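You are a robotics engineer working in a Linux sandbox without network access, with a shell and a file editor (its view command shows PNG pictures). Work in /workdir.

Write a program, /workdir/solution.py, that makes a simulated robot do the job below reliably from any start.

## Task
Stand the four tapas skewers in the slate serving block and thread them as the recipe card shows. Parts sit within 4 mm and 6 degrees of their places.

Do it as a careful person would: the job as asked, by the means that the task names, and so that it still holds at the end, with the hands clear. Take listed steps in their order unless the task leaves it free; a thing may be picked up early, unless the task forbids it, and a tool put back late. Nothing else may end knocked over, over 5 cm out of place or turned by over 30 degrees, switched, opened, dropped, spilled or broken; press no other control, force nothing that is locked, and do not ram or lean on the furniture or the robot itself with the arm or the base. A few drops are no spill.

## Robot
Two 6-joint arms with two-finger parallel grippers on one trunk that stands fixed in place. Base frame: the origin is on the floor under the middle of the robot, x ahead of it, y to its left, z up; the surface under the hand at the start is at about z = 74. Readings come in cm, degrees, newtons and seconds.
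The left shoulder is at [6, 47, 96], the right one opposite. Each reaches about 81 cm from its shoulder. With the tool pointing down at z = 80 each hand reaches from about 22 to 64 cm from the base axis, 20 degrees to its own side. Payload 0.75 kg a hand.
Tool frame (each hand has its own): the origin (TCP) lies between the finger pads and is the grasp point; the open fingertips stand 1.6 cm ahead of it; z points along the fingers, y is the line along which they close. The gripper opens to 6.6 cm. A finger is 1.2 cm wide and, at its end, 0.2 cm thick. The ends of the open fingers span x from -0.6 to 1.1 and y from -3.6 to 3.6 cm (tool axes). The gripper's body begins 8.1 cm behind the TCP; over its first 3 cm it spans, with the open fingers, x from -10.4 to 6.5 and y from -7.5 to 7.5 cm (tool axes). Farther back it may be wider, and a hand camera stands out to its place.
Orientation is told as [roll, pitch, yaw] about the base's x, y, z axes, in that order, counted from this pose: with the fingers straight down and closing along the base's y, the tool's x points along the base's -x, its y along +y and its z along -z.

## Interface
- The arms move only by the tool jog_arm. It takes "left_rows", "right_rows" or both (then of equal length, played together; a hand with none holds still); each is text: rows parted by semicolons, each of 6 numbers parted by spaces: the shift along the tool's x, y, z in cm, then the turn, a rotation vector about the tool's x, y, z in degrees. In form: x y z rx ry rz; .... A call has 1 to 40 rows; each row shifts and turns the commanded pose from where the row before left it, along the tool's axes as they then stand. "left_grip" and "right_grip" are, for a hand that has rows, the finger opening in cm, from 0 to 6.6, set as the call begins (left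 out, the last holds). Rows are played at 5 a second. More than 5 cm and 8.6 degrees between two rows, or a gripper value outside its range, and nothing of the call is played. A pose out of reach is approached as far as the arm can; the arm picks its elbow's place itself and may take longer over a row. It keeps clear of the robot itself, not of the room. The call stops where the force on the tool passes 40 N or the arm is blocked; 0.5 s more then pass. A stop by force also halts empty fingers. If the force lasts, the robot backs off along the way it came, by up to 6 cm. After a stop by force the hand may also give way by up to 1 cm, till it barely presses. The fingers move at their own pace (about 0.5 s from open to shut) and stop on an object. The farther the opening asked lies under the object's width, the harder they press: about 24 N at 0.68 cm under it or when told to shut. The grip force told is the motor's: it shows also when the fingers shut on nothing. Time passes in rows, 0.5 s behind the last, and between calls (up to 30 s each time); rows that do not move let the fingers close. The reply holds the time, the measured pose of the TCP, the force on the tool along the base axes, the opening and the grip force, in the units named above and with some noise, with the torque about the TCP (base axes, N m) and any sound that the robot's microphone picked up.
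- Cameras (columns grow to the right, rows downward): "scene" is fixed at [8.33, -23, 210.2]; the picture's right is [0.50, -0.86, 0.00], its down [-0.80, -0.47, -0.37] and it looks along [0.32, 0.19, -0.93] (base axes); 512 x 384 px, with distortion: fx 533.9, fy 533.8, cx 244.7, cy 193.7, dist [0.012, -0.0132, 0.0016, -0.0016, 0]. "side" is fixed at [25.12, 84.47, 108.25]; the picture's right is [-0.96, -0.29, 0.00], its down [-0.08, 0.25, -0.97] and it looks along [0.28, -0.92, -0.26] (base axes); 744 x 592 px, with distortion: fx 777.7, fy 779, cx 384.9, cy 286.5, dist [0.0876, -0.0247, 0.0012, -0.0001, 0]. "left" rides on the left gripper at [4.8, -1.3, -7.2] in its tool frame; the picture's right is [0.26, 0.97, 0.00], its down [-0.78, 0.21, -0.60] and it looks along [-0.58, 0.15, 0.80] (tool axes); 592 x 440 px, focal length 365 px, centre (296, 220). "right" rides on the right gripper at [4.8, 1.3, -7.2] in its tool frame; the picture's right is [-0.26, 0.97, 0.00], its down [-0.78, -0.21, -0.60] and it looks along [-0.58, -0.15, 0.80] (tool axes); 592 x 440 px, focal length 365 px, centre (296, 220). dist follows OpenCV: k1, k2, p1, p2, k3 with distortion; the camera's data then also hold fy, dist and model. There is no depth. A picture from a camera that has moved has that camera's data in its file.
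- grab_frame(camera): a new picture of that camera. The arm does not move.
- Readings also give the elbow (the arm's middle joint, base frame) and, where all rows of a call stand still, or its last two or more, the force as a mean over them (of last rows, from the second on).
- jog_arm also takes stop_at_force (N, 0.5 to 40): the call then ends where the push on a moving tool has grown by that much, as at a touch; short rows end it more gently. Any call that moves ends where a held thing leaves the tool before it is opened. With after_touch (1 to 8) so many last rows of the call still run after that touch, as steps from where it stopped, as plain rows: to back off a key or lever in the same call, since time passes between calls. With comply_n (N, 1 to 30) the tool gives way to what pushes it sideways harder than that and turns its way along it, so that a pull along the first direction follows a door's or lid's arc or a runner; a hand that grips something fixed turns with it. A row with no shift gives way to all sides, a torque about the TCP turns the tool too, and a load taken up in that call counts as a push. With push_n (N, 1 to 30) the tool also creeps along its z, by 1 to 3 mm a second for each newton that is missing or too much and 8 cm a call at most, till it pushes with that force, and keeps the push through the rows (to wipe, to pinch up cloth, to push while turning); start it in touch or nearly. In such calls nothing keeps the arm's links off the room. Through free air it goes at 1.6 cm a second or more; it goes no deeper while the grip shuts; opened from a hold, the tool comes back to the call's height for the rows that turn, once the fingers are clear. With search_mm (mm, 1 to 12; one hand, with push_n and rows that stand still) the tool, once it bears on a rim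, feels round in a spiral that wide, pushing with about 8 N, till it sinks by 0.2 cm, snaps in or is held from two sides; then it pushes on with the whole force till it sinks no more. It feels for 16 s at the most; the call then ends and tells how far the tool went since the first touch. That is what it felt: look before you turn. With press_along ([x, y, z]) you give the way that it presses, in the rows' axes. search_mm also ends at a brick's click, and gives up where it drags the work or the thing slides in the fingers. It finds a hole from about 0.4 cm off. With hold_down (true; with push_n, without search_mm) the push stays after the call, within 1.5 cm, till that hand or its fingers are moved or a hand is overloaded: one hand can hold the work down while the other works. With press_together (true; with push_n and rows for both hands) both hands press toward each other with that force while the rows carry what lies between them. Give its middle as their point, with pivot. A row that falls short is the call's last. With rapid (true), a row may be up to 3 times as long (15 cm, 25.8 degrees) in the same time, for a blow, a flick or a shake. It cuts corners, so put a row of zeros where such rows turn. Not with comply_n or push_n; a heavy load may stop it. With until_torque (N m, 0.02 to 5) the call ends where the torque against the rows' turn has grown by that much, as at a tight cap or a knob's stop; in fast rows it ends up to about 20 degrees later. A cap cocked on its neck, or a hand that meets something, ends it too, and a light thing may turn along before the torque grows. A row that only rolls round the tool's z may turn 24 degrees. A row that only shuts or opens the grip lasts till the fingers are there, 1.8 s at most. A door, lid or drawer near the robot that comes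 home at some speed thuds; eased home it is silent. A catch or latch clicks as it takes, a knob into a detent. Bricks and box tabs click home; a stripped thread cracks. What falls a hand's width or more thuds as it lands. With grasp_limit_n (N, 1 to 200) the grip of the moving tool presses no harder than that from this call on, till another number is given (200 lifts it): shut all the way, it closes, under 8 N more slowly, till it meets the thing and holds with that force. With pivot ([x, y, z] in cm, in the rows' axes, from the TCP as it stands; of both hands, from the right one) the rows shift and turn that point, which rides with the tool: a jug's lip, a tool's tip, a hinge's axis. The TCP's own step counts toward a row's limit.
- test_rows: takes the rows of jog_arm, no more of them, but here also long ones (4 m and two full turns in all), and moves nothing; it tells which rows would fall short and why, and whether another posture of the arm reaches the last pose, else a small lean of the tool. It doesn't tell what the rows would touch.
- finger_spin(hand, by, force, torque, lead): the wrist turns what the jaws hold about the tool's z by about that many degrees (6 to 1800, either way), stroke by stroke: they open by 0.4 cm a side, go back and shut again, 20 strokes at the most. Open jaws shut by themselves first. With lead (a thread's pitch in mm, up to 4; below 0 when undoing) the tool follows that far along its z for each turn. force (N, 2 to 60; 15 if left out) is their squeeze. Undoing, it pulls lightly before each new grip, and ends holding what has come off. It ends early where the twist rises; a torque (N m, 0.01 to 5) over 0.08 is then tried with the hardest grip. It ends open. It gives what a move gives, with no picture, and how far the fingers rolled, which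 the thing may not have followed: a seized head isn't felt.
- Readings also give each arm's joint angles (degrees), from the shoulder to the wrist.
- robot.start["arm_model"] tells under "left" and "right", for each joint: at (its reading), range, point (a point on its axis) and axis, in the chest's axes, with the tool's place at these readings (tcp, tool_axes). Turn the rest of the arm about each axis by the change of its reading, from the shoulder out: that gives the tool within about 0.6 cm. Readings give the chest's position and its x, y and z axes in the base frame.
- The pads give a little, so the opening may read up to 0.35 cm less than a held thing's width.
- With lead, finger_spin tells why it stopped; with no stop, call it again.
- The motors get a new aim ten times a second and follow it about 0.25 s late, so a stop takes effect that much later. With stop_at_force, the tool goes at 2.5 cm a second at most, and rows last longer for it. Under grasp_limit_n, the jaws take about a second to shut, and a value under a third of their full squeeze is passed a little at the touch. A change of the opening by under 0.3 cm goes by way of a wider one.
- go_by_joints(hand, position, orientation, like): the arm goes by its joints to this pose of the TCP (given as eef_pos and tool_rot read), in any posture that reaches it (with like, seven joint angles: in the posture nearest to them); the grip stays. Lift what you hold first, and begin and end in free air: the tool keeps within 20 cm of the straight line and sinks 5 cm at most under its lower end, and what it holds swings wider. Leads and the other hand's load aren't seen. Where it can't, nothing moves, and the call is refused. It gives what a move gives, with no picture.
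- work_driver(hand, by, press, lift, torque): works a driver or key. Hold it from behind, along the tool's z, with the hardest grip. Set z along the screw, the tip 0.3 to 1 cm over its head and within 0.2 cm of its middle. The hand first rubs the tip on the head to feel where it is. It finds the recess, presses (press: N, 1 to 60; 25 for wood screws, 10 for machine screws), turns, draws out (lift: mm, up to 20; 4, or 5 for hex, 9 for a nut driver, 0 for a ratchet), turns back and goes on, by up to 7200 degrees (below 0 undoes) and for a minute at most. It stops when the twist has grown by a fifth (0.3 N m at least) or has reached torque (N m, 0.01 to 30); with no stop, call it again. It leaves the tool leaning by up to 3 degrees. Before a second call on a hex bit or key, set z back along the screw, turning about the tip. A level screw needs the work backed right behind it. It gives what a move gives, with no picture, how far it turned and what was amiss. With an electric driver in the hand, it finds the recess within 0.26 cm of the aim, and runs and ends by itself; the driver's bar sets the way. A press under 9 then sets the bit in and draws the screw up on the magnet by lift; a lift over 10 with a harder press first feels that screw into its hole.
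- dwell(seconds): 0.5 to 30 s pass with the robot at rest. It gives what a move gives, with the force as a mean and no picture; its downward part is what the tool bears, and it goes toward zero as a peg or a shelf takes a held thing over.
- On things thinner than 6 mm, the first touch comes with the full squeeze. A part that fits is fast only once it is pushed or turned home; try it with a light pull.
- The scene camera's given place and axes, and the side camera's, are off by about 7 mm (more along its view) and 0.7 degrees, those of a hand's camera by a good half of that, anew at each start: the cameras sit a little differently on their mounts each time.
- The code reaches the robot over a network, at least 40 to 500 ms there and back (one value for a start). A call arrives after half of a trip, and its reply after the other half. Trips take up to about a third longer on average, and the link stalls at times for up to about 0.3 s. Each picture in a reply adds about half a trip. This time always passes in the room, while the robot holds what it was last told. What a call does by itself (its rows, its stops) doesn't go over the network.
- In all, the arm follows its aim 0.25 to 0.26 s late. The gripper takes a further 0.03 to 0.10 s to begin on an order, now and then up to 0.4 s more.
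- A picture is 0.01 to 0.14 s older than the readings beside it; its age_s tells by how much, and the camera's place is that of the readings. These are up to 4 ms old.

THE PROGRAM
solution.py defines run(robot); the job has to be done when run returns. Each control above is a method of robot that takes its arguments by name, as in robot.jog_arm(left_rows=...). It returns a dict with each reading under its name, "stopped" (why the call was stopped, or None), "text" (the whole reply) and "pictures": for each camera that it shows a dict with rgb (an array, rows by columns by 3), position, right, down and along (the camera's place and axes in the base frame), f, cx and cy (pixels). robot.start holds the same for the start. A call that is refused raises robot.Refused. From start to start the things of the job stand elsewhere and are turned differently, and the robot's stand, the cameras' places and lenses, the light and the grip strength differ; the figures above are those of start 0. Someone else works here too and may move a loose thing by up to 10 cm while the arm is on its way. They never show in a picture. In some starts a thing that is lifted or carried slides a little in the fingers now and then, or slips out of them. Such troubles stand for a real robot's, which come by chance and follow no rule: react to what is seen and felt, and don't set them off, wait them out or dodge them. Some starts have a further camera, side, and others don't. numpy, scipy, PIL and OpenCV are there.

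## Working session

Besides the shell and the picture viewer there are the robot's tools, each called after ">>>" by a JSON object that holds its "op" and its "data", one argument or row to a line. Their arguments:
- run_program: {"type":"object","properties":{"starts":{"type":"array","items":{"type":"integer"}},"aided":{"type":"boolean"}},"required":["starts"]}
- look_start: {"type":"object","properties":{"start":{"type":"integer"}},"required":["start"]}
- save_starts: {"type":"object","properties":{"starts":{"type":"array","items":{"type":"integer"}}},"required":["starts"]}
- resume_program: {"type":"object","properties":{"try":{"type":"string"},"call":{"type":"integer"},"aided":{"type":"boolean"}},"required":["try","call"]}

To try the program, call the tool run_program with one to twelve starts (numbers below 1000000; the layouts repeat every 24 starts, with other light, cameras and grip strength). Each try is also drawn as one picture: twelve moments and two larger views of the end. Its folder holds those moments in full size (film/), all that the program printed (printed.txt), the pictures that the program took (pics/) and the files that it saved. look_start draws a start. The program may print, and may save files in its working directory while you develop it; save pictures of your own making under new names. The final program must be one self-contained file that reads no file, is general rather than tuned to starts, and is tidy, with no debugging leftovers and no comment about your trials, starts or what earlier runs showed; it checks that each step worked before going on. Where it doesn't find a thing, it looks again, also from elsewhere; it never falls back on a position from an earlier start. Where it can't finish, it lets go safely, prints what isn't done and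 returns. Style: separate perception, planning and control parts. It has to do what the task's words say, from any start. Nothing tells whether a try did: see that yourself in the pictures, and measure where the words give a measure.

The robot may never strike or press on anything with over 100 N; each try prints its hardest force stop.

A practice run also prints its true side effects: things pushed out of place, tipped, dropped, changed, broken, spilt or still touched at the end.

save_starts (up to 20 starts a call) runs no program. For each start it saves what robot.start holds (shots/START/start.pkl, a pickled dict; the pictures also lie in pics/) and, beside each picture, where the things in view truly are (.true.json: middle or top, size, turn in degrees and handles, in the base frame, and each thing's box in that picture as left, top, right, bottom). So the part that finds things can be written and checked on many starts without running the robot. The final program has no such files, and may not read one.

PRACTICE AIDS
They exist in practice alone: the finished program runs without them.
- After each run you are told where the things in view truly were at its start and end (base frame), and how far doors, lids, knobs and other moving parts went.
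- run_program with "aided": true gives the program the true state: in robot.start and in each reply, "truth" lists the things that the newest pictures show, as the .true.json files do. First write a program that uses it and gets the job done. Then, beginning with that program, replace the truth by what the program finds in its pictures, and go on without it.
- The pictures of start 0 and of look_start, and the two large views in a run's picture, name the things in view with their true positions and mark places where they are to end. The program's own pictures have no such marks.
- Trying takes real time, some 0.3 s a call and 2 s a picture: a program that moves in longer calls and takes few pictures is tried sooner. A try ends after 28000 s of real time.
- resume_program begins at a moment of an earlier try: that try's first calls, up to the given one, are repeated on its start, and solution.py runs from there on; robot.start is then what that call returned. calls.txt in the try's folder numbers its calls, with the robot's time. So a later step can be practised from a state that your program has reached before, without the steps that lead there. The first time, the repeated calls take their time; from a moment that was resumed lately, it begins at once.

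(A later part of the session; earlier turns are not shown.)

>>> {"op": "run_program", "data": {
  "starts": [72001,72008,70016,84001,84005,84010,84002,84015,84012,84000,84008,84025]
}}

```text
start 72001: the program ran to its end; ended at 1383 s after 757 calls; force stops 0; side effects: none; picture: runs/033_start72001/film.png
truly, at the start (base frame, cm): slate serving block middle [58.8, -8.7, 75.7], turned 24.0 degrees; tapas skewer middle [45.7, -21.5, 80.9], turned -90.0 degrees; chorizo slice middle [62.1, 19.5, 75.5], turned 135.0 degrees; manchego cube middle [55.8, 18.8, 76.2], turned 154.0 degrees; green olive middle [63.7, 29.8, 75.2], turned -58.0 degrees; tapas skewer middle [49.9, -21.5, 80.9], turned -90.0 degrees; gherkin chunk middle [39.7, -44.3, 74.9], turned -161.0 degrees; pearl onion middle [37.5, -4.7, 74.9], turned -141.0 degrees; cherry tomato middle [37.8, -22.3, 75.2], turned 21.0 degrees; tapas skewer middle [54.1, -21.5, 80.9], turned -90.0 degrees; chorizo slice middle [41.2, 6.2, 74.6], turned 148.0 degrees; manchego cube middle [59.2, 13.1, 75.0], turned -157.0 degrees; green olive middle [43.9, 33.4, 75.2], turned 149.0 degrees; tapas skewer middle [58.3, -21.5, 80.9], turned -90.0 degrees; gherkin chunk middle [64.8, -41.8, 74.9], turned -18.0 degrees; pearl onion middle [50.7, -28.8, 76.1], turned -149.0 degrees
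truly, at the end (base frame, cm): slate serving block middle [58.8, -8.7, 75.7], turned 24.0 degrees; tapas skewer middle [61.6, -7.6, 81.5], turned 64.0 degrees; chorizo slice middle [56.2, -9.9, 80.0], turned 83.0 degrees; manchego cube middle [56.0, -10.1, 81.7], turned -66.0 degrees; green olive middle [56.1, -10.0, 83.9], turned 64.0 degrees; tapas skewer middle [50.6, -12.4, 81.5], turned -18.0 degrees; gherkin chunk middle [50.7, -12.4, 80.3], turned -40.0 degrees; pearl onion middle [61.5, -7.6, 82.1], turned -79.0 degrees; cherry tomato middle [50.7, -12.4, 84.3], turned 16.0 degrees; tapas skewer middle [67.1, -5.1, 81.5], turned -161.0 degrees; chorizo slice middle [67.2, -5.0, 80.0], turned 174.0 degrees; manchego cube middle [67.1, -5.1, 81.7], turned 23.0 degrees; green olive middle [67.2, -5.1, 83.9], turned -32.0 degrees; tapas skewer middle [56.1, -10.0, 81.5], turned -138.0 degrees; gherkin chunk middle [61.5, -7.6, 80.3], turned 41.0 degrees; pearl onion middle [50.6, -12.5, 82.1], turned -157.0 degrees
The skewer did not go straight into place; trying again.
Hole 1: done.
Hole 2: done.
Hole 3: done.
Hole 4: done.

start 72008: the program ran to its end; ended at 1405 s after 688 calls; force stops 0; side effects: none; picture: runs/033_start72008/film.png
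truly, at the start (base frame, cm): slate serving block middle [36.3, -16.3, 75.7], turned -90.0 degrees; tapas skewer middle [47.4, -27.8, 80.9], turned -87.0 degrees; chorizo slice middle [32.3, 21.6, 74.6], turned 109.0 degrees; manchego cube middle [68.0, 14.7, 75.0], turned -54.0 degrees; green olive middle [62.9, 15.2, 75.2], turned -140.0 degrees; tapas skewer middle [51.6, -27.6, 80.9], turned -87.0 degrees; gherkin chunk middle [62.2, -8.1, 74.9], turned -35.0 degrees; pearl onion middle [36.2, -34.6, 74.9], turned -134.0 degrees; cherry tomato middle [47.1, -50.9, 75.2], turned -12.0 degrees; tapas skewer middle [55.8, -27.3, 80.9], turned -87.0 degrees; chorizo slice middle [44.1, 2.6, 74.6], turned -159.0 degrees; manchego cube middle [39.0, 27.0, 75.0], turned -40.0 degrees; green olive middle [52.2, 28.5, 75.2], turned 177.0 degrees; tapas skewer middle [60.0, -27.1, 80.9], turned -87.0 degrees; gherkin chunk middle [67.2, -18.8, 74.9], turned -17.0 degrees; pearl onion middle [43.5, -21.6, 74.9], turned 79.0 degrees
truly, at the end (base frame, cm): slate serving block middle [36.3, -16.3, 75.7], turned -90.0 degrees; tapas skewer middle [36.4, -7.3, 81.5], turned 169.0 degrees; chorizo slice middle [36.5, -7.4, 80.0], turned 11.0 degrees; manchego cube middle [36.4, -19.2, 81.7], turned 90.0 degrees; green olive middle [36.4, -7.3, 83.9], turned 144.0 degrees; tapas skewer middle [36.3, -25.3, 81.5], turned -156.0 degrees; gherkin chunk middle [36.3, -13.4, 80.3], turned 98.0 degrees; pearl onion middle [36.3, -25.4, 82.1], turned -117.0 degrees; cherry tomato middle [36.2, -25.4, 84.3], turned 47.0 degrees; tapas skewer middle [36.4, -13.3, 81.5], turned -26.0 degrees; chorizo slice middle [36.3, -19.2, 80.0], turned 158.0 degrees; manchego cube middle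 [36.4, -7.4, 81.7], turned 89.0 degrees; green olive middle [36.3, -19.4, 83.9], turned -141.0 degrees; tapas skewer middle [36.4, -19.3, 81.5], turned -52.0 degrees; gherkin chunk middle [36.3, -25.2, 80.3], turned 129.0 degrees; pearl onion middle [36.3, -13.4, 82.1], turned 104.0 degrees
Hole 1: done.
Hole 2: done.
Hole 3: done.
Hole 4: done.

start 70016: the program ran to its end; ended at 1391 s after 726 calls; force stops 0; side effects: none; picture: runs/033_start70016/film.png
truly, at the start (base frame, cm): slate serving block middle [36.3, -16.3, 75.7], turned -90.0 degrees; tapas skewer middle [47.4, -27.8, 80.9], turned -87.0 degrees; chorizo slice middle [32.3, 21.6, 74.6], turned 109.0 degrees; manchego cube middle [68.0, 14.7, 75.0], turned -54.0 degrees; green olive middle [62.9, 15.2, 75.2], turned -140.0 degrees; tapas skewer middle [51.6, -27.6, 80.9], turned -87.0 degrees; gherkin chunk middle [62.2, -8.1, 74.9], turned -35.0 degrees; pearl onion middle [36.2, -34.6, 74.9], turned -134.0 degrees; cherry tomato middle [47.1, -50.9, 75.2], turned -12.0 degrees; tapas skewer middle [55.8, -27.3, 80.9], turned -87.0 degrees; chorizo slice middle [44.1, 2.6, 74.6], turned -159.0 degrees; manchego cube middle [39.0, 27.0, 75.0], turned -40.0 degrees; green olive middle [52.2, 28.5, 75.2], turned 177.0 degrees; tapas skewer middle [60.0, -27.1, 80.9], turned -87.0 degrees; gherkin chunk middle [67.2, -18.8, 74.9], turned -17.0 degrees; pearl onion middle [43.5, -21.6, 74.9], turned 79.0 degrees
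truly, at the end (base frame, cm): slate serving block middle [36.3, -16.3, 75.7], turned -90.0 degrees; tapas skewer middle [36.4, -7.3, 81.5], turned -100.0 degrees; chorizo slice middle [36.4, -7.2, 80.0], turned 177.0 degrees; manchego cube middle [36.3, -19.3, 81.7], turned 179.0 degrees; green olive middle [36.5, -7.3, 83.9], turned 169.0 degrees; tapas skewer middle [36.2, -25.3, 81.5], turned -150.0 degrees; gherkin chunk middle [36.3, -25.3, 80.3], turned 70.0 degrees; pearl onion middle [36.3, -25.3, 82.1], turned -124.0 degrees; cherry tomato middle [36.2, -25.3, 84.3], turned 59.0 degrees; tapas skewer middle [36.3, -13.3, 81.5], turned -20.0 degrees; chorizo slice middle [36.2, -19.3, 80.0], turned 172.0 degrees; manchego cube middle [36.3, -7.3, 81.7], turned 89.0 degrees; green olive middle [36.3, -19.2, 83.9], turned -147.0 degrees; tapas skewer middle [36.3, -19.3, 81.5], turned -51.0 degrees; gherkin chunk middle [36.4, -13.4, 80.3], turned -67.0 degrees; pearl onion middle [36.3, -13.3, 82.1], turned 117.0 degrees
The skewer did not go straight into place; trying again.
The skewer did not go straight into place; trying again.
The skewer did not go straight into place; trying again.
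Hole 1: done.
Hole 2: done.
Hole 3: done.
Hole 4: done.

start 84001: the program ran to its end; ended at 1615 s after 834 calls; force stops 0; side effects: none; picture: runs/033_start84001/film.png
truly, at the start (base frame, cm): slate serving block middle [58.9, -8.7, 75.7], turned 24.0 degrees; tapas skewer middle [45.7, -21.5, 80.9], turned -90.0 degrees; chorizo slice middle [62.1, 19.5, 75.5], turned 135.0 degrees; manchego cube middle [55.8, 18.8, 76.2], turned 154.0 degrees; green olive middle [63.7, 29.8, 75.2], turned -58.0 degrees; tapas skewer middle [49.9, -21.5, 80.9], turned -90.0 degrees; gherkin chunk middle [39.7, -44.3, 74.9], turned -160.0 degrees; pearl onion middle [37.5, -4.7, 74.9], turned -141.0 degrees; cherry tomato middle [37.8, -22.3, 75.2], turned 21.0 degrees; tapas skewer middle [54.1, -21.5, 80.9], turned -90.0 degrees; chorizo slice middle [41.2, 6.2, 74.6], turned 148.0 degrees; manchego cube middle [59.2, 13.1, 75.0], turned -157.0 degrees; green olive middle [43.9, 33.4, 75.2], turned 149.0 degrees; tapas skewer middle [58.3, -21.5, 80.9], turned -90.0 degrees; gherkin chunk middle [64.8, -41.8, 74.9], turned -18.0 degrees; pearl onion middle [50.7, -28.8, 76.1], turned -149.0 degrees
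truly, at the end (base frame, cm): slate serving block middle [58.8, -8.7, 75.7], turned 24.0 degrees; tapas skewer middle [56.1, -9.9, 81.5], turned -51.0 degrees; chorizo slice middle [56.2, -10.0, 80.0], turned 104.0 degrees; manchego cube middle [67.1, -4.9, 81.7], turned -70.0 degrees; green olive middle [67.2, -4.9, 83.9], turned 59.0 degrees; tapas skewer middle [50.6, -12.4, 81.5], turned -76.0 degrees; gherkin chunk middle [50.5, -12.5, 80.3], turned -119.0 degrees; pearl onion middle [61.6, -7.5, 82.1], turned -108.0 degrees; cherry tomato middle [50.6, -12.4, 84.3], turned -4.0 degrees; tapas skewer middle [67.1, -5.0, 81.5], turned -153.0 degrees; chorizo slice middle [67.1, -4.9, 80.0], turned 69.0 degrees; manchego cube middle [56.2, -9.8, 81.7], turned 23.0 degrees; green olive middle [56.1, -9.8, 83.9], turned -155.0 degrees; tapas skewer middle [61.6, -7.4, 81.5], turned -142.0 degrees; gherkin chunk middle [61.7, -7.6, 80.3], turned 46.0 degrees; pearl onion middle [50.6, -12.5, 82.1], turned -75.0 degrees
TEST: cubes are put on 8 degrees askew
Setback: the right arm fell short of its way.
Setback: the right arm fell short of its way.
Hole 1: done.
Hole 2: done.
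Hole 3: done.
Hole 4: done.

start 84005: the program ran to its end; ended at 2194 s after 918 calls; force stops 0; side effects: none; picture: runs/033_start84005/film.png
truly, at the start (base frame, cm): slate serving block middle [52.3, 2.8, 75.7], turned 93.0 degrees; tapas skewer middle [45.8, -16.2, 80.9], turned -81.0 degrees; chorizo slice middle [36.1, 34.9, 74.6], turned 45.0 degrees; manchego cube middle [38.6, 9.4, 75.0], turned -92.0 degrees; green olive middle [53.1, 42.0, 75.2], turned -74.0 degrees; tapas skewer middle [49.9, -15.6, 80.9], turned -81.0 degrees; gherkin chunk middle [46.2, -40.2, 74.9], turned 100.0 degrees; pearl onion middle [40.4, -12.2, 74.9], turned 177.0 degrees; cherry tomato middle [36.5, -22.2, 75.2], turned 37.0 degrees; tapas skewer middle [54.1, -14.9, 80.9], turned -81.0 degrees; chorizo slice middle [43.0, 0.2, 74.6], turned 145.0 degrees; manchego cube middle [61.9, -2.5, 75.0], turned 4.0 degrees; green olive middle [36.9, 21.2, 75.2], turned 51.0 degrees; tapas skewer middle [58.2, -14.3, 80.9], turned -81.0 degrees; gherkin chunk middle [62.2, -40.8, 74.9], turned 136.0 degrees; pearl onion middle [59.2, -25.5, 76.1], turned 126.0 degrees
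truly, at the end (base frame, cm): slate serving block middle [52.3, 2.8, 75.7], turned 93.0 degrees; tapas skewer middle [52.6, -0.2, 81.5], turned -36.0 degrees; chorizo slice middle [51.9, 11.7, 80.0], turned 106.0 degrees; manchego cube middle [51.9, 11.9, 81.7], turned 4.0 degrees; green olive middle [51.9, 11.8, 83.9], turned -123.0 degrees; tapas skewer middle [52.1, 5.8, 81.5], turned -136.0 degrees; gherkin chunk middle [52.8, -6.2, 80.3], turned -99.0 degrees; pearl onion middle [52.3, 5.8, 82.1], turned -146.0 degrees; cherry tomato middle [52.9, -6.1, 84.3], turned -113.0 degrees; tapas skewer middle [52.9, -6.1, 81.5], turned -76.0 degrees; chorizo slice middle [52.6, -0.3, 80.0], turned 104.0 degrees; manchego cube middle [52.6, -0.3, 81.7], turned 6.0 degrees; green olive middle [52.6, -0.3, 83.9], turned -136.0 degrees; tapas skewer middle [51.8, 11.8, 81.5], turned -104.0 degrees; gherkin chunk middle [52.0, 5.8, 80.3], turned -178.0 degrees; pearl onion middle [52.8, -6.1, 82.1], turned 89.0 degrees
TEST: cubes are put on 8 degrees askew
The skewer did not go straight into place; trying again.
The skewer did not go straight into place; trying again.
The gherkin did not go straight into place; trying again.
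Setback: the gherkin is not where it was.
Hole 1: done.
Hole 2: done.
Hole 3: done.
Hole 4: done.

start 84010: the program ran to its end; ended at 1448 s after 725 calls; force stops 0; side effects: none; picture: runs/033_start84010/film.png
truly, at the start (base frame, cm): slate serving block middle [43.0, -1.4, 75.7], turned -143.0 degrees; tapas skewer middle [42.6, -21.8, 80.9], turned -71.0 degrees; chorizo slice middle [45.1, 17.1, 75.8], turned -58.0 degrees; manchego cube middle [60.7, 28.4, 75.0], turned -29.0 degrees; green olive middle [34.0, 17.6, 76.4], turned 134.0 degrees; tapas skewer middle [46.5, -20.5, 80.9], turned -71.0 degrees; gherkin chunk middle [62.5, -13.8, 74.9], turned -153.0 degrees; pearl onion middle [66.9, -25.5, 74.9], turned -64.0 degrees; cherry tomato middle [63.9, -35.0, 75.2], turned -28.0 degrees; tapas skewer middle [50.5, -19.1, 80.9], turned -71.0 degrees; chorizo slice middle [64.0, -5.5, 74.6], turned 142.0 degrees; manchego cube middle [68.1, 8.7, 75.0], turned 124.0 degrees; green olive middle [57.1, 17.8, 75.0], turned -76.0 degrees; tapas skewer middle [54.5, -17.8, 80.9], turned -71.0 degrees; gherkin chunk middle [55.0, -37.4, 76.1], turned 168.0 degrees; pearl onion middle [43.7, -49.8, 74.9], turned -147.0 degrees
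truly, at the end (base frame, cm): slate serving block middle [43.0, -1.4, 75.7], turned -143.0 degrees; tapas skewer middle [45.5, 0.4, 81.5], turned -5.0 degrees; chorizo slice middle [50.1, 3.9, 80.0], turned -43.0 degrees; manchego cube middle [50.2, 4.0, 81.7], turned -54.0 degrees; green olive middle [40.7, -3.3, 83.9], turned 55.0 degrees; tapas skewer middle [35.8, -6.8, 81.5], turned -55.0 degrees; gherkin chunk middle [45.6, 0.3, 80.3], turned -89.0 degrees; pearl onion middle [45.5, 0.3, 82.1], turned -37.0 degrees; cherry tomato middle [45.4, 0.4, 84.3], turned 10.0 degrees; tapas skewer middle [40.6, -3.2, 81.5], turned -155.0 degrees; chorizo slice middle [40.6, -3.2, 80.0], turned -114.0 degrees; manchego cube middle [40.6, -3.2, 81.7], turned 127.0 degrees; green olive middle [50.2, 4.0, 83.9], turned 29.0 degrees; tapas skewer middle [50.2, 4.0, 81.5], turned -108.0 degrees; gherkin chunk middle [35.9, -6.7, 80.3], turned -112.0 degrees; pearl onion middle [35.8, -6.8, 82.1], turned -151.0 degrees
TEST: cubes are put on 8 degrees askew
Hole 1: done.
Hole 2: done.
Hole 3: done.
Hole 4: done.

start 84002: the program ran to its end; ended at 1754 s after 874 calls; force stops 0; side effects: none; picture: runs/033_start84002/film.png
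truly, at the start (base frame, cm): slate serving block middle [58.5, 9.9, 75.7], turned 172.0 degrees; tapas skewer middle [38.8, -3.8, 80.9], turned -111.0 degrees; chorizo slice middle [66.2, 34.5, 75.8], turned 119.0 degrees; manchego cube middle [73.5, 38.4, 75.0], turned -153.0 degrees; green olive middle [40.8, 26.8, 75.2], turned -42.0 degrees; tapas skewer middle [42.7, -5.3, 80.9], turned -111.0 degrees; gherkin chunk middle [40.4, -28.4, 74.9], turned 162.0 degrees; pearl onion middle [62.8, -29.5, 74.9], turned -80.0 degrees; cherry tomato middle [50.7, -27.9, 75.2], turned 107.0 degrees; tapas skewer middle [46.6, -6.7, 80.9], turned -111.0 degrees; chorizo slice middle [55.6, 18.9, 74.6], turned 90.0 degrees; manchego cube middle [50.5, 38.2, 75.0], turned 118.0 degrees; green olive middle [46.0, 48.2, 75.2], turned -163.0 degrees; tapas skewer middle [50.6, -8.2, 80.9], turned -111.0 degrees; gherkin chunk middle [64.3, -10.6, 74.9], turned -107.0 degrees; pearl onion middle [51.0, -18.4, 76.1], turned -33.0 degrees
truly, at the end (base frame, cm): slate serving block middle [58.5, 9.9, 75.7], turned 172.0 degrees; tapas skewer middle [55.4, 10.4, 81.5], turned -149.0 degrees; chorizo slice middle [61.5, 9.6, 80.0], turned 20.0 degrees; manchego cube middle [61.6, 9.6, 81.7], turned 171.0 degrees; green olive middle [61.6, 9.5, 83.9], turned 152.0 degrees; tapas skewer middle [61.5, 9.5, 81.5], turned -62.0 degrees; gherkin chunk middle [67.5, 8.5, 80.3], turned -78.0 degrees; pearl onion middle [55.4, 10.3, 82.1], turned 142.0 degrees; cherry tomato middle [67.3, 8.6, 84.3], turned -26.0 degrees; tapas skewer middle [67.4, 8.5, 81.5], turned -33.0 degrees; chorizo slice middle [49.6, 11.3, 80.0], turned 61.0 degrees; manchego cube middle [49.7, 11.2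, 81.7], turned -9.0 degrees; green olive middle [49.5, 11.1, 83.9], turned 67.0 degrees; tapas skewer middle [49.6, 11.2, 81.5], turned -164.0 degrees; gherkin chunk middle [55.4, 10.4, 80.3], turned 95.0 degrees; pearl onion middle [67.4, 8.6, 82.1], turned 67.0 degrees
TEST: cubes are put on 8 degrees askew
Hole 1: done.
Hole 2: done.
Hole 3: done.
Hole 4: done.

start 84015: the program ran to its end; ended at 1379 s after 525 calls; force stops 0; side effects: none; picture: runs/033_start84015/film.png
truly, at the start (base frame, cm): slate serving block middle [59.1, 7.8, 75.7], turned -44.0 degrees; tapas skewer middle [53.7, -11.3, 80.9], turned -84.0 degrees; chorizo slice middle [38.7, 11.7, 74.6], turned -142.0 degrees; manchego cube middle [48.9, 46.9, 75.0], turned -5.0 degrees; green olive middle [62.7, 23.6, 75.2], turned 116.0 degrees; tapas skewer middle [57.8, -10.8, 80.9], turned -84.0 degrees; gherkin chunk middle [62.0, -36.9, 74.9], turned -58.0 degrees; pearl onion middle [64.2, -30.1, 74.9], turned 36.0 degrees; cherry tomato middle [36.6, -10.0, 75.2], turned -44.0 degrees; tapas skewer middle [62.0, -10.4, 80.9], turned -84.0 degrees; chorizo slice middle [35.0, 25.0, 74.6], turned 3.0 degrees; manchego cube middle [56.7, 45.5, 75.0], turned -30.0 degrees; green olive middle [36.4, 33.0, 75.2], turned 82.0 degrees; tapas skewer middle [66.2, -9.9, 80.9], turned -84.0 degrees; gherkin chunk middle [37.7, -33.4, 74.9], turned -46.0 degrees; pearl onion middle [43.3, -24.9, 76.1], turned 48.0 degrees
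truly, at the end (base frame, cm): slate serving block middle [59.1, 7.8, 75.7], turned -44.0 degrees; tapas skewer middle [65.5, 1.5, 81.5], turned 123.0 degrees; chorizo slice middle [38.7, 11.7, 74.6], turned -142.0 degrees; manchego cube middle [48.9, 46.9, 75.0], turned -5.0 degrees; green olive middle [62.7, 23.6, 75.2], turned 116.0 degrees; tapas skewer middle [19.5, -3.1, 74.7], turned -70.0 degrees; gherkin chunk middle [62.0, -36.9, 74.9], turned -58.0 degrees; pearl onion middle [64.2, -30.1, 74.9], turned 36.0 degrees; cherry tomato middle [36.6, -10.0, 75.2], turned -44.0 degrees; tapas skewer middle [61.3, 5.7, 81.5], turned 178.0 degrees; chorizo slice middle [35.0, 25.0, 74.6], turned 3.0 degrees; manchego cube middle [56.7, 45.5, 75.0], turned -30.0 degrees; green olive middle [36.4, 33.0, 75.2], turned 82.0 degrees; tapas skewer middle [56.9, 9.9, 81.5], turned -151.0 degrees; gherkin chunk middle [37.7, -33.4, 74.9], turned -46.0 degrees; pearl onion middle [43.3, -24.9, 76.1], turned 48.0 degrees
TEST: cubes are put on 8 degrees askew
Setback: the skewer is not where it was.
Hole 1: NOT DONE, it lacks the skewer, it lacks the chorizo, it lacks the manchego, it lacks the olive.
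Hole 2: NOT DONE, it lacks the gherkin, it lacks the onion, it lacks the tomato.
Hole 3: NOT DONE, it lacks the chorizo, it lacks the manchego, it lacks the olive.
Hole 4: NOT DONE, it lacks the gherkin, it lacks the onion, it lacks the tomato.

start 84012: the program ran to its end; ended at 1808 s after 737 calls; force stops 0; side effects: none; picture: runs/033_start84012/film.png
truly, at the start (base frame, cm): slate serving block middle [55.3, 0.3, 75.7], turned -133.0 degrees; tapas skewer middle [46.2, -17.1, 80.9], turned -91.0 degrees; chorizo slice middle [24.1, 23.4, 74.6], turned 49.0 degrees; manchego cube middle [38.1, 12.7, 75.0], turned 111.0 degrees; green olive middle [65.8, 33.9, 75.2], turned 89.0 degrees; tapas skewer middle [50.4, -17.1, 80.9], turned -91.0 degrees; gherkin chunk middle [39.9, -37.0, 74.9], turned -67.0 degrees; pearl onion middle [64.2, -21.6, 74.9], turned -19.0 degrees; cherry tomato middle [36.2, -9.8, 75.2], turned 137.0 degrees; tapas skewer middle [54.6, -17.2, 80.9], turned -91.0 degrees; chorizo slice middle [59.6, 17.0, 74.6], turned 27.0 degrees; manchego cube middle [59.4, 35.4, 76.2], turned 21.0 degrees; green olive middle [64.5, 39.8, 75.2], turned -172.0 degrees; tapas skewer middle [58.8, -17.3, 80.9], turned -91.0 degrees; gherkin chunk middle [46.0, -28.2, 76.1], turned -90.0 degrees; pearl onion middle [67.5, -32.8, 74.9], turned 67.0 degrees
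truly, at the end (base frame, cm): slate serving block middle [55.3, 0.3, 75.7], turned -133.0 degrees; tapas skewer middle [61.4, 6.8, 81.5], turned -57.0 degrees; chorizo slice middle [61.3, 6.8, 80.0], turned -96.0 degrees; manchego cube middle [61.5, 6.7, 81.7], turned -133.0 degrees; green olive middle [61.4, 6.8, 83.9], turned 35.0 degrees; tapas skewer middle [49.1, -6.3, 81.5], turned -122.0 degrees; gherkin chunk middle [49.2, -6.3, 80.3], turned 119.0 degrees; pearl onion middle [49.2, -6.2, 82.1], turned 9.0 degrees; cherry tomato middle [57.2, 2.4, 84.3], turned 139.0 degrees; tapas skewer middle [53.3, -2.0, 81.5], turned -150.0 degrees; chorizo slice middle [53.2, -1.9, 80.0], turned -8.0 degrees; manchego cube middle [53.4, -1.9, 81.7], turned -42.0 degrees; green olive middle [53.2, -2.0, 83.9], turned 89.0 degrees; tapas skewer middle [57.3, 2.4, 81.5], turned -136.0 degrees; gherkin chunk middle [57.3, 2.4, 80.3], turned 172.0 degrees; pearl onion middle [57.3, 2.3, 82.1], turned 152.0 degrees
TEST: cubes are put on 8 degrees askew
Hole 1: done.
Hole 2: done.
Hole 3: done.
Hole 4: done.

start 84000: the program ran to its end; ended at 1878 s after 902 calls; force stops 0; side effects: none; picture: runs/033_start84000/film.png
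truly, at the start (base frame, cm): slate serving block middle [59.1, 4.5, 75.7], turned 114.0 degrees; tapas skewer middle [43.3, -17.0, 80.9], turned -94.0 degrees; chorizo slice middle [34.4, 7.6, 74.6], turned 29.0 degrees; manchego cube middle [61.0, 37.6, 75.0], turned -8.0 degrees; green olive middle [42.9, 35.8, 76.4], turned -137.0 degrees; tapas skewer middle [47.5, -17.3, 80.9], turned -94.0 degrees; gherkin chunk middle [63.8, -38.6, 74.9], turned -1.0 degrees; pearl onion middle [63.7, -16.0, 74.9], turned -155.0 degrees; cherry tomato middle [37.7, -28.6, 75.2], turned 135.0 degrees; tapas skewer middle [51.7, -17.6, 80.9], turned -94.0 degrees; chorizo slice middle [43.4, 13.9, 74.6], turned 120.0 degrees; manchego cube middle [66.3, 31.8, 75.0], turned 180.0 degrees; green olive middle [45.1, 1.2, 75.2], turned -32.0 degrees; tapas skewer middle [55.8, -17.9, 80.9], turned -94.0 degrees; gherkin chunk middle [52.7, -42.1, 74.9], turned 100.0 degrees; pearl onion middle [42.2, -3.2, 74.9], turned -116.0 degrees
truly, at the end (base frame, cm): slate serving block middle [59.1, 4.5, 75.7], turned 114.0 degrees; tapas skewer middle [55.4, 12.7, 81.5], turned -161.0 degrees; chorizo slice middle [60.3, 1.8, 80.0], turned -50.0 degrees; manchego cube middle [60.5, 1.7, 81.7], turned 25.0 degrees; green olive middle [55.5, 12.7, 83.9], turned -113.0 degrees; tapas skewer middle [62.9, -3.7, 81.5], turned 159.0 degrees; gherkin chunk middle [62.8, -3.6, 80.3], turned -34.0 degrees; pearl onion middle [63.0, -3.6, 82.1], turned 164.0 degrees; cherry tomato middle [62.9, -3.6, 84.3], turned -31.0 degrees; tapas skewer middle [57.9, 7.2, 81.5], turned -151.0 degrees; chorizo slice middle [55.4, 12.7, 80.0], turned 127.0 degrees; manchego cube middle [55.5, 12.7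, 81.7], turned 115.0 degrees; green olive middle [60.4, 1.8, 83.9], turned -96.0 degrees; tapas skewer middle [60.4, 1.8, 81.5], turned -156.0 degrees; gherkin chunk middle [57.9, 7.1, 80.3], turned 17.0 degrees; pearl onion middle [58.0, 7.3, 82.1], turned -121.0 degrees
The skewer did not go straight into place; trying again.
The skewer did not go straight into place; trying again.
TEST: two skewers are pushed over by 5 degrees
Hole 1: done.
Hole 2: done.
Hole 3: done.
Hole 4: done.

start 84008: the program ran to its end; ended at 1539 s after 842 calls; force stops 0; side effects: none; picture: runs/033_start84008/film.png
truly, at the start (base frame, cm): slate serving block middle [36.3, -16.3, 75.7], turned -90.0 degrees; tapas skewer middle [47.4, -27.8, 80.9], turned -87.0 degrees; chorizo slice middle [32.3, 21.6, 74.6], turned 109.0 degrees; manchego cube middle [68.0, 14.7, 75.0], turned -54.0 degrees; green olive middle [62.9, 15.2, 75.2], turned -140.0 degrees; tapas skewer middle [51.6, -27.6, 80.9], turned -87.0 degrees; gherkin chunk middle [62.2, -8.1, 74.9], turned -35.0 degrees; pearl onion middle [36.2, -34.6, 74.9], turned -134.0 degrees; cherry tomato middle [47.1, -50.9, 75.2], turned -12.0 degrees; tapas skewer middle [55.8, -27.3, 80.9], turned -87.0 degrees; chorizo slice middle [44.1, 2.6, 74.6], turned -159.0 degrees; manchego cube middle [39.0, 27.0, 75.0], turned -40.0 degrees; green olive middle [52.2, 28.5, 75.2], turned 177.0 degrees; tapas skewer middle [60.0, -27.1, 80.9], turned -87.0 degrees; gherkin chunk middle [67.2, -18.8, 74.9], turned -17.0 degrees; pearl onion middle [43.5, -21.6, 74.9], turned 79.0 degrees
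truly, at the end (base frame, cm): slate serving block middle [36.3, -16.3, 75.7], turned -90.0 degrees; tapas skewer middle [36.4, -7.2, 81.5], turned 160.0 degrees; chorizo slice middle [36.5, -7.3, 80.0], turned 167.0 degrees; manchego cube middle [36.2, -19.2, 81.7], turned 89.0 degrees; green olive middle [36.3, -7.2, 83.9], turned 134.0 degrees; tapas skewer middle [36.3, -25.3, 81.5], turned 178.0 degrees; gherkin chunk middle [36.4, -13.2, 80.3], turned 89.0 degrees; pearl onion middle [36.4, -13.4, 82.1], turned -93.0 degrees; cherry tomato middle [36.2, -25.3, 84.3], turned 9.0 degrees; tapas skewer middle [36.4, -13.3, 81.5], turned -28.0 degrees; chorizo slice middle [36.3, -19.3, 80.0], turned 141.0 degrees; manchego cube middle [36.3, -7.2, 81.7], turned 90.0 degrees; green olive middle [36.2, -19.2, 83.9], turned -153.0 degrees; tapas skewer middle [36.3, -19.3, 81.5], turned -18.0 degrees; gherkin chunk middle [36.4, -25.3, 80.3], turned 79.0 degrees; pearl onion middle [36.2, -25.4, 82.1], turned 59.0 degrees
TEST: two skewers are pushed over by 5 degrees
Hole 1: done.
Hole 2: done.
Hole 3: done.
Hole 4: done.

start 84025: the program ran to its end; ended at 2600 s after 1148 calls; force stops 0; side effects: none; picture: runs/033_start84025/film.png
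truly, at the start (base frame, cm): slate serving block middle [58.8, -8.7, 75.7], turned 24.0 degrees; tapas skewer middle [45.7, -21.5, 80.9], turned -90.0 degrees; chorizo slice middle [62.1, 19.5, 75.5], turned 135.0 degrees; manchego cube middle [55.8, 18.8, 76.2], turned 154.0 degrees; green olive middle [63.7, 29.8, 75.2], turned -58.0 degrees; tapas skewer middle [49.9, -21.5, 80.9], turned -90.0 degrees; gherkin chunk middle [39.7, -44.3, 74.9], turned -161.0 degrees; pearl onion middle [37.5, -4.7, 74.9], turned -141.0 degrees; cherry tomato middle [37.8, -22.3, 75.2], turned 21.0 degrees; tapas skewer middle [54.1, -21.5, 80.9], turned -90.0 degrees; chorizo slice middle [41.2, 6.2, 74.6], turned 148.0 degrees; manchego cube middle [59.2, 13.1, 75.0], turned -157.0 degrees; green olive middle [43.9, 33.4, 75.2], turned 149.0 degrees; tapas skewer middle [58.3, -21.5, 80.9], turned -90.0 degrees; gherkin chunk middle [64.8, -41.8, 74.9], turned -18.0 degrees; pearl onion middle [50.7, -28.8, 76.1], turned -149.0 degrees
truly, at the end (base frame, cm): slate serving block middle [58.8, -8.7, 75.7], turned 24.0 degrees; tapas skewer middle [56.1, -10.0, 81.5], turned -49.0 degrees; chorizo slice middle [56.1, -10.0, 80.0], turned 113.0 degrees; manchego cube middle [56.1, -10.0, 81.7], turned -66.0 degrees; green olive middle [64.3, -10.8, 78.4], turned 178.0 degrees; tapas skewer middle [50.6, -12.5, 81.5], turned -25.0 degrees; gherkin chunk middle [50.6, -12.5, 80.3], turned -62.0 degrees; pearl onion middle [61.4, -8.2, 82.1], turned -67.0 degrees; cherry tomato middle [50.6, -12.6, 84.3], turned 34.0 degrees; tapas skewer middle [64.6, -7.8, 78.7], turned 169.0 degrees; chorizo slice middle [64.7, -6.5, 78.9], turned 170.0 degrees; manchego cube middle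 [64.5, -8.4, 78.5], turned -159.0 degrees; green olive middle [56.0, -9.9, 83.9], turned 7.0 degrees; tapas skewer middle [61.4, -8.0, 81.5], turned -171.0 degrees; gherkin chunk middle [61.5, -8.0, 80.3], turned 38.0 degrees; pearl onion middle [50.6, -12.6, 82.1], turned -155.0 degrees
The skewer did not go straight into place; trying again.
The skewer did not go straight into place; trying again.
Setback: the chorizo has moved.
TEST: two skewers are pushed over by 5 degrees
Setback: the right arm was stopped: stopped in row 9 (right hand): the arm was blocked (hand on something outside); the commanded pose is now the measured one.
Setback: a skewer in the block cannot be made out.
Hole 1: NOT DONE, it lacks the skewer, it lacks the chorizo, it lacks the manchego, it lacks the olive.
Hole 2: NOT DONE, the skewer is crooked.
Hole 3: done.
Hole 4: done.
```

```bash
cd /workdir; grep -E "===|!!!|update" runs/033_start84015/notes.txt | cut -c1-200; echo; sed -n '/update.*stacks \[4, 4, 4, 4\]/,$p' runs/033_start84025/notes.txt | head -5 >/dev/null; grep -n -B22 -A70 SPOILT runs/033_start84025/notes.txt | cut -c1-170
```

```text
73 update 32 views; missing {} stacks [0, 0, 0, 0] blk [59.4   8.06 74.  ] []
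73 === right skewer [ 53.98 -11.07  77.81] t0 h0 -> [26.    0.   74.69] cost 23.0 lean 55 drop 0.4 open 3.0
94 === left skewer [26.07  0.22 74.71] t88 h0 -> 3 cost 10.3 lean 35 drop 0.0 open 3.8
125 === right skewer [ 58.19 -10.61  77.87] t0 h0 -> [26.    0.   74.69] cost 19.7 lean 55 drop 0.4 open 3.0
146 === left skewer [26.12  0.16 74.71] t89 h0 -> 2 cost 6.9 lean 35 drop 0.0 open 3.8
151 !!! Setback the skewer is not where it was
162 update 3 views; missing {'skewer': 1} stacks [0, 0, 0, 1] blk [59.4   8.06 74.  ] []
212 update 24 views; missing {'skewer': 1} stacks [0, 0, 0, 1] blk [59.4   8.07 74.  ] []
261 update 23 views; missing {'skewer': 1} stacks [0, 0, 0, 1] blk [59.33  8.08 74.  ] []
261 === right skewer [ 62.22 -10.2   77.81] t0 h0 -> [26.    0.   74.69] cost 19.9 lean 50 drop 0.4 open 3.0
281 === left skewer [25.92  0.26 74.73] t87 h-0 -> 2 cost 7.0 lean 40 drop 0.0 open 3.8
312 === right skewer [66.4  -9.71 77.87] t0 h0 -> [26.    0.   74.69] cost 19.8 lean 55 drop 0.4 open 3.0
333 === left skewer [26.14 -0.06 74.71] t89 h0 -> 1 cost 6.6 lean 30 drop 0.0 open 3.5
362 === NONE
415 update 25 views; missing {'skewer': 1} stacks [0, 1, 1, 1] blk [59.39  8.08 74.  ] []
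415 === NONE
466 update 24 views; missing {'skewer': 1} stacks [0, 1, 1, 1] blk [59.41  8.07 74.  ] []
466 === NONE
520 update 26 views; missing {'skewer': 1} stacks [0, 1, 1, 1] blk [59.4   8.09 74.  ] []
520 === NONE

219-678  enter True -29,28/0.45 -14,7/0.52 -1,-10/0.65 -12,-7/0.44 1,-6/0.56 -18,-8/0.37 -6,0/0.50 -7,4/-0.85 [0.9, 0.8, 1.8] p38 r-7
220-679  held 0.95 [ 0.36 -0.01  0.78] moved 0.01 0.5 axis [-0.61  0.01 -0.79] w 2.63
221-681  home [-0.19 -0.15 -0.07] [-3.2, -2.3, 2.4]
222-685  seated 0.90 tomato [ 0.13 -0.14 -0.03] t0.9  1 
223-685 === right tomato [ 37.62 -22.73  75.22] t1 h0 -> 3 cost 0.6 lean 5 drop 0.0 open 4.4
224-689  follow 1.07 tomato [ 37.67 -22.65  75.21] t1 h0 d [ 0.05  0.08 -0.01] 2
225-691  track tomato [ 37.66 -22.66  75.07] t0 h0
226-693  track tomato [ 37.66 -22.66  75.08] t1 h0
227-697  held 0.93 [ 0.21 -0.02  0.86] moved 0.05 1.0 axis [-0.09 -0.01 -1.  ] w 2.62
228-703  held 0.95 [ 0.22 -0.02  0.85] moved 0.02 0.6 axis [-0.1  -0.01 -1.  ] w 2.62
229-703  seated 0.97 onion [0.02 0.03 0.01] t0.5  3 
230-703  tip 0.92 [ 0.02 -0.04  0.04] t0.5 3 
231-708  enter True -11,8/0.55 1,-5/0.62 -5,-4/0.45 -8,-1/-0.63 [-2.0, -1.8, 1.0] p74 r2
232-709  held 0.94 [ 0.22 -0.01  0.85] moved 0.01 0.5 axis [-0.1  -0.01 -1.  ] w 2.62
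233-711  home [-0.07 -0.07  0.14] [-1.4, -0.8, 0.4]
234-715  seated 0.91 tomato [ 0.01 -0.22 -0.03] t0.9  1 
235-715 === right skewer [67.03 -5.81 78.56] t0 h0
236-721  close 0.92 colour 0.13 skewer t2.7  
237-729  righted True
238-729 === right skewer [ 56.05 -10.45  78.55] t0 h0
239-735  close 0.90 colour 0.51 skewer t0.2  
240-743  righted True
241:743 SPOILT
242-760  seated 0.90 olive [ 0.05 -0.43 -0.14] t5.0  4 
243-760  seated 0.74 skewer [-0.09  0.16 -0.12] t5.3  4 
244-760  seated 0.91 manchego [-0.28 -0.45 -0.08] t4.4 yaw -5.8 4 
245-760  seated 0.88 tomato [-0.05 -0.05 -0.07] t1.0  4 
246-760  seated 0.90 skewer [-0.19  0.1  -0.09] t1.3  3 
247-760  seated 0.84 olive [ 0.49 -0.04 -0.06] t3.5  4 
248-760  seated 0.94 manchego [ 0.33 -0.07 -0.05] t3.2 yaw -3.3 4 
249-760  seated 0.87 tomato [-0.04 -0.03 -0.07] t0.9  4 
250-760  seated 0.77 skewer [ 0.    0.12 -0.11] t1.7  3 
251-760 update 5 views; missing {} stacks [4, 4, 4, 4] blk [58.81 -9.26 74.  ] []
252-760 === right manchego [66.84 -6.22 81.59] t4 h18
253-760  righted False
254-760 === right skewer [66.73 -5.86 78.4 ] t5 h0
255-767  close 0.91 colour 0.17 skewer t5.1  
256-775  righted True
257-775 === right skewer [61.46 -8.01 78.42] t1 h0
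258-781  close 0.90 colour 0.35 skewer t0.7  
259-781  righted False
260-781 === right skewer [ 56.22 -10.49  78.5 ] t5 h0
261-787  close 0.90 colour 0.59 skewer t4.0  
262-795  righted True
263-795 === right skewer [ 50.51 -12.82  78.37] t2 h0
264-801  close 0.86 colour 0.29 skewer t0.2  
265-801  righted False
266-815  seated 0.88 olive [0.21 0.74 0.09] t1.2  4 
267-815  seated 0.79 skewer [ 0.05  0.05 -0.02] t0.9  2 
268-815  seated 0.91 manchego [0.13 0.54 0.07] t2.8 yaw -7.1 4 
269-815  seated 0.87 tomato [ 0.03  0.06 -0.04] t0.5  4 
270-815  seated 0.77 skewer [-0.05  0.08 -0.02] t1.3  3 
271-815  seated 0.88 olive [-0.36 -0.03 -0.03] t1.2  4 
272-815  seated 0.81 skewer [-0.06  0.05 -0.03] t1.2  4 
273-815  seated 0.93 manchego [-0.18 -0.03  0.02] t0.1 yaw -24.8 4 
274-815  seated 0.87 tomato [0.02 0.03 0.  ] t0.4  4 
275-815  seated 0.84 skewer [ 0.06 -0.    0.02] t0.4  3 
276-815 update 5 views; missing {} stacks [4, 4, 4, 4] blk [58.81 -9.29 74.  ] []
277-815 === right manchego [66.97 -5.72 81.66] t3 h16
278-822  close 0.90 colour 0.56 manchego t0.7 yaw -7.1 
279-829 !!! Setback the right arm was stopped: stopped in row 9 (right hand): the arm was blocked (hand on something outside); the commanded pose is now the measured one
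280-841  seated 0.89 olive [-0.41  0.26 -0.09] t3.3  3 
281-841  seated 0.73 skewer [-0.1   0.07 -0.06] t3.5  3 
282-841  seated 0.91 manchego [-0.32 -0.02 -0.03] t4.3 yaw -19.6 3 
283-841  seated 0.85 tomato [-0.02 -0.74 -0.05] t3.4  3 
284-841  seated 0.82 skewer [ 0.07 -0.12 -0.08] t5.8  2 
285-841  seated 0.81 olive [ 0.02 -0.09  0.08] t1.0  2 
286-841  seated 0.86 manchego [ 0.05 -0.14  0.04] t1.1 yaw -25.0 2 
287-841 update 3 views; missing {} stacks [4, 4, 4, 4] blk [58.71 -9.15 74.  ] []
288-856  seated 0.89 olive [-0.04  0.12  0.06] t3.3  4 
289-856  seated 0.83 skewer [0.06 0.01 0.04] t3.7  4 
290-856  seated 0.91 manchego [-0.04  0.11  0.02] t4.8 yaw -19.2 4 
291-856  seated 0.86 tomato [-0.02  0.16  0.09] t5.2  4 
292-856  seated 0.84 skewer [-0.01  0.02 -0.02] t5.5  3 
293-856  seated 0.89 olive [-0.01  0.13 -0.04] t0.4  4 
294-856  seated 0.85 skewer [ 0.    0.06 -0.07] t1.3  4 
295-856  seated 0.92 manchego [-0.05  0.14 -0.02] t0.6 yaw -24.1 4 
296-856  seated 0.87 tomato [ 0.01 -0.02  0.01] t0.3  4 
297-856  seated 0.87 skewer [-0.01  0.08 -0.07] t0.7  4 
298-856 update 5 views; missing {} stacks [4, 4, 4, 4] blk [58.78 -9.28 74.  ] []
299-856 === right manchego [66.61 -5.57 81.67] t5 h94
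300-862  close 0.89 colour 0.55 manchego t4.5 yaw -19.2 
301-869  righted True
302-869 === right manchego [ 56.18 -10.5   81.73] t1 h89
303-875  close 0.96 colour 0.58 manchego t0.6 yaw -24.7 
304-882  righted True
305-882 === right skewer [66.81 -5.65 78.41] t4 h0
306-888  close 0.39 colour 0.06 skewer t6.3  
307-888 !!! Setback a skewer in the block cannot be made out
308-898  seated 0.10 olive [-0.19 -0.1   0.13] t1.8  3 
309-898  seated 0.23 manchego [-0.16 -0.16 -0.03] t3.2 yaw -26.7 3 
310-898  seated 0.09 chorizo [-0.23  0.54 -0.05] t1.8  3 
311-898  seated 0.32 skewer [-0.18 -0.34 -0.05] t7.5  3 
```

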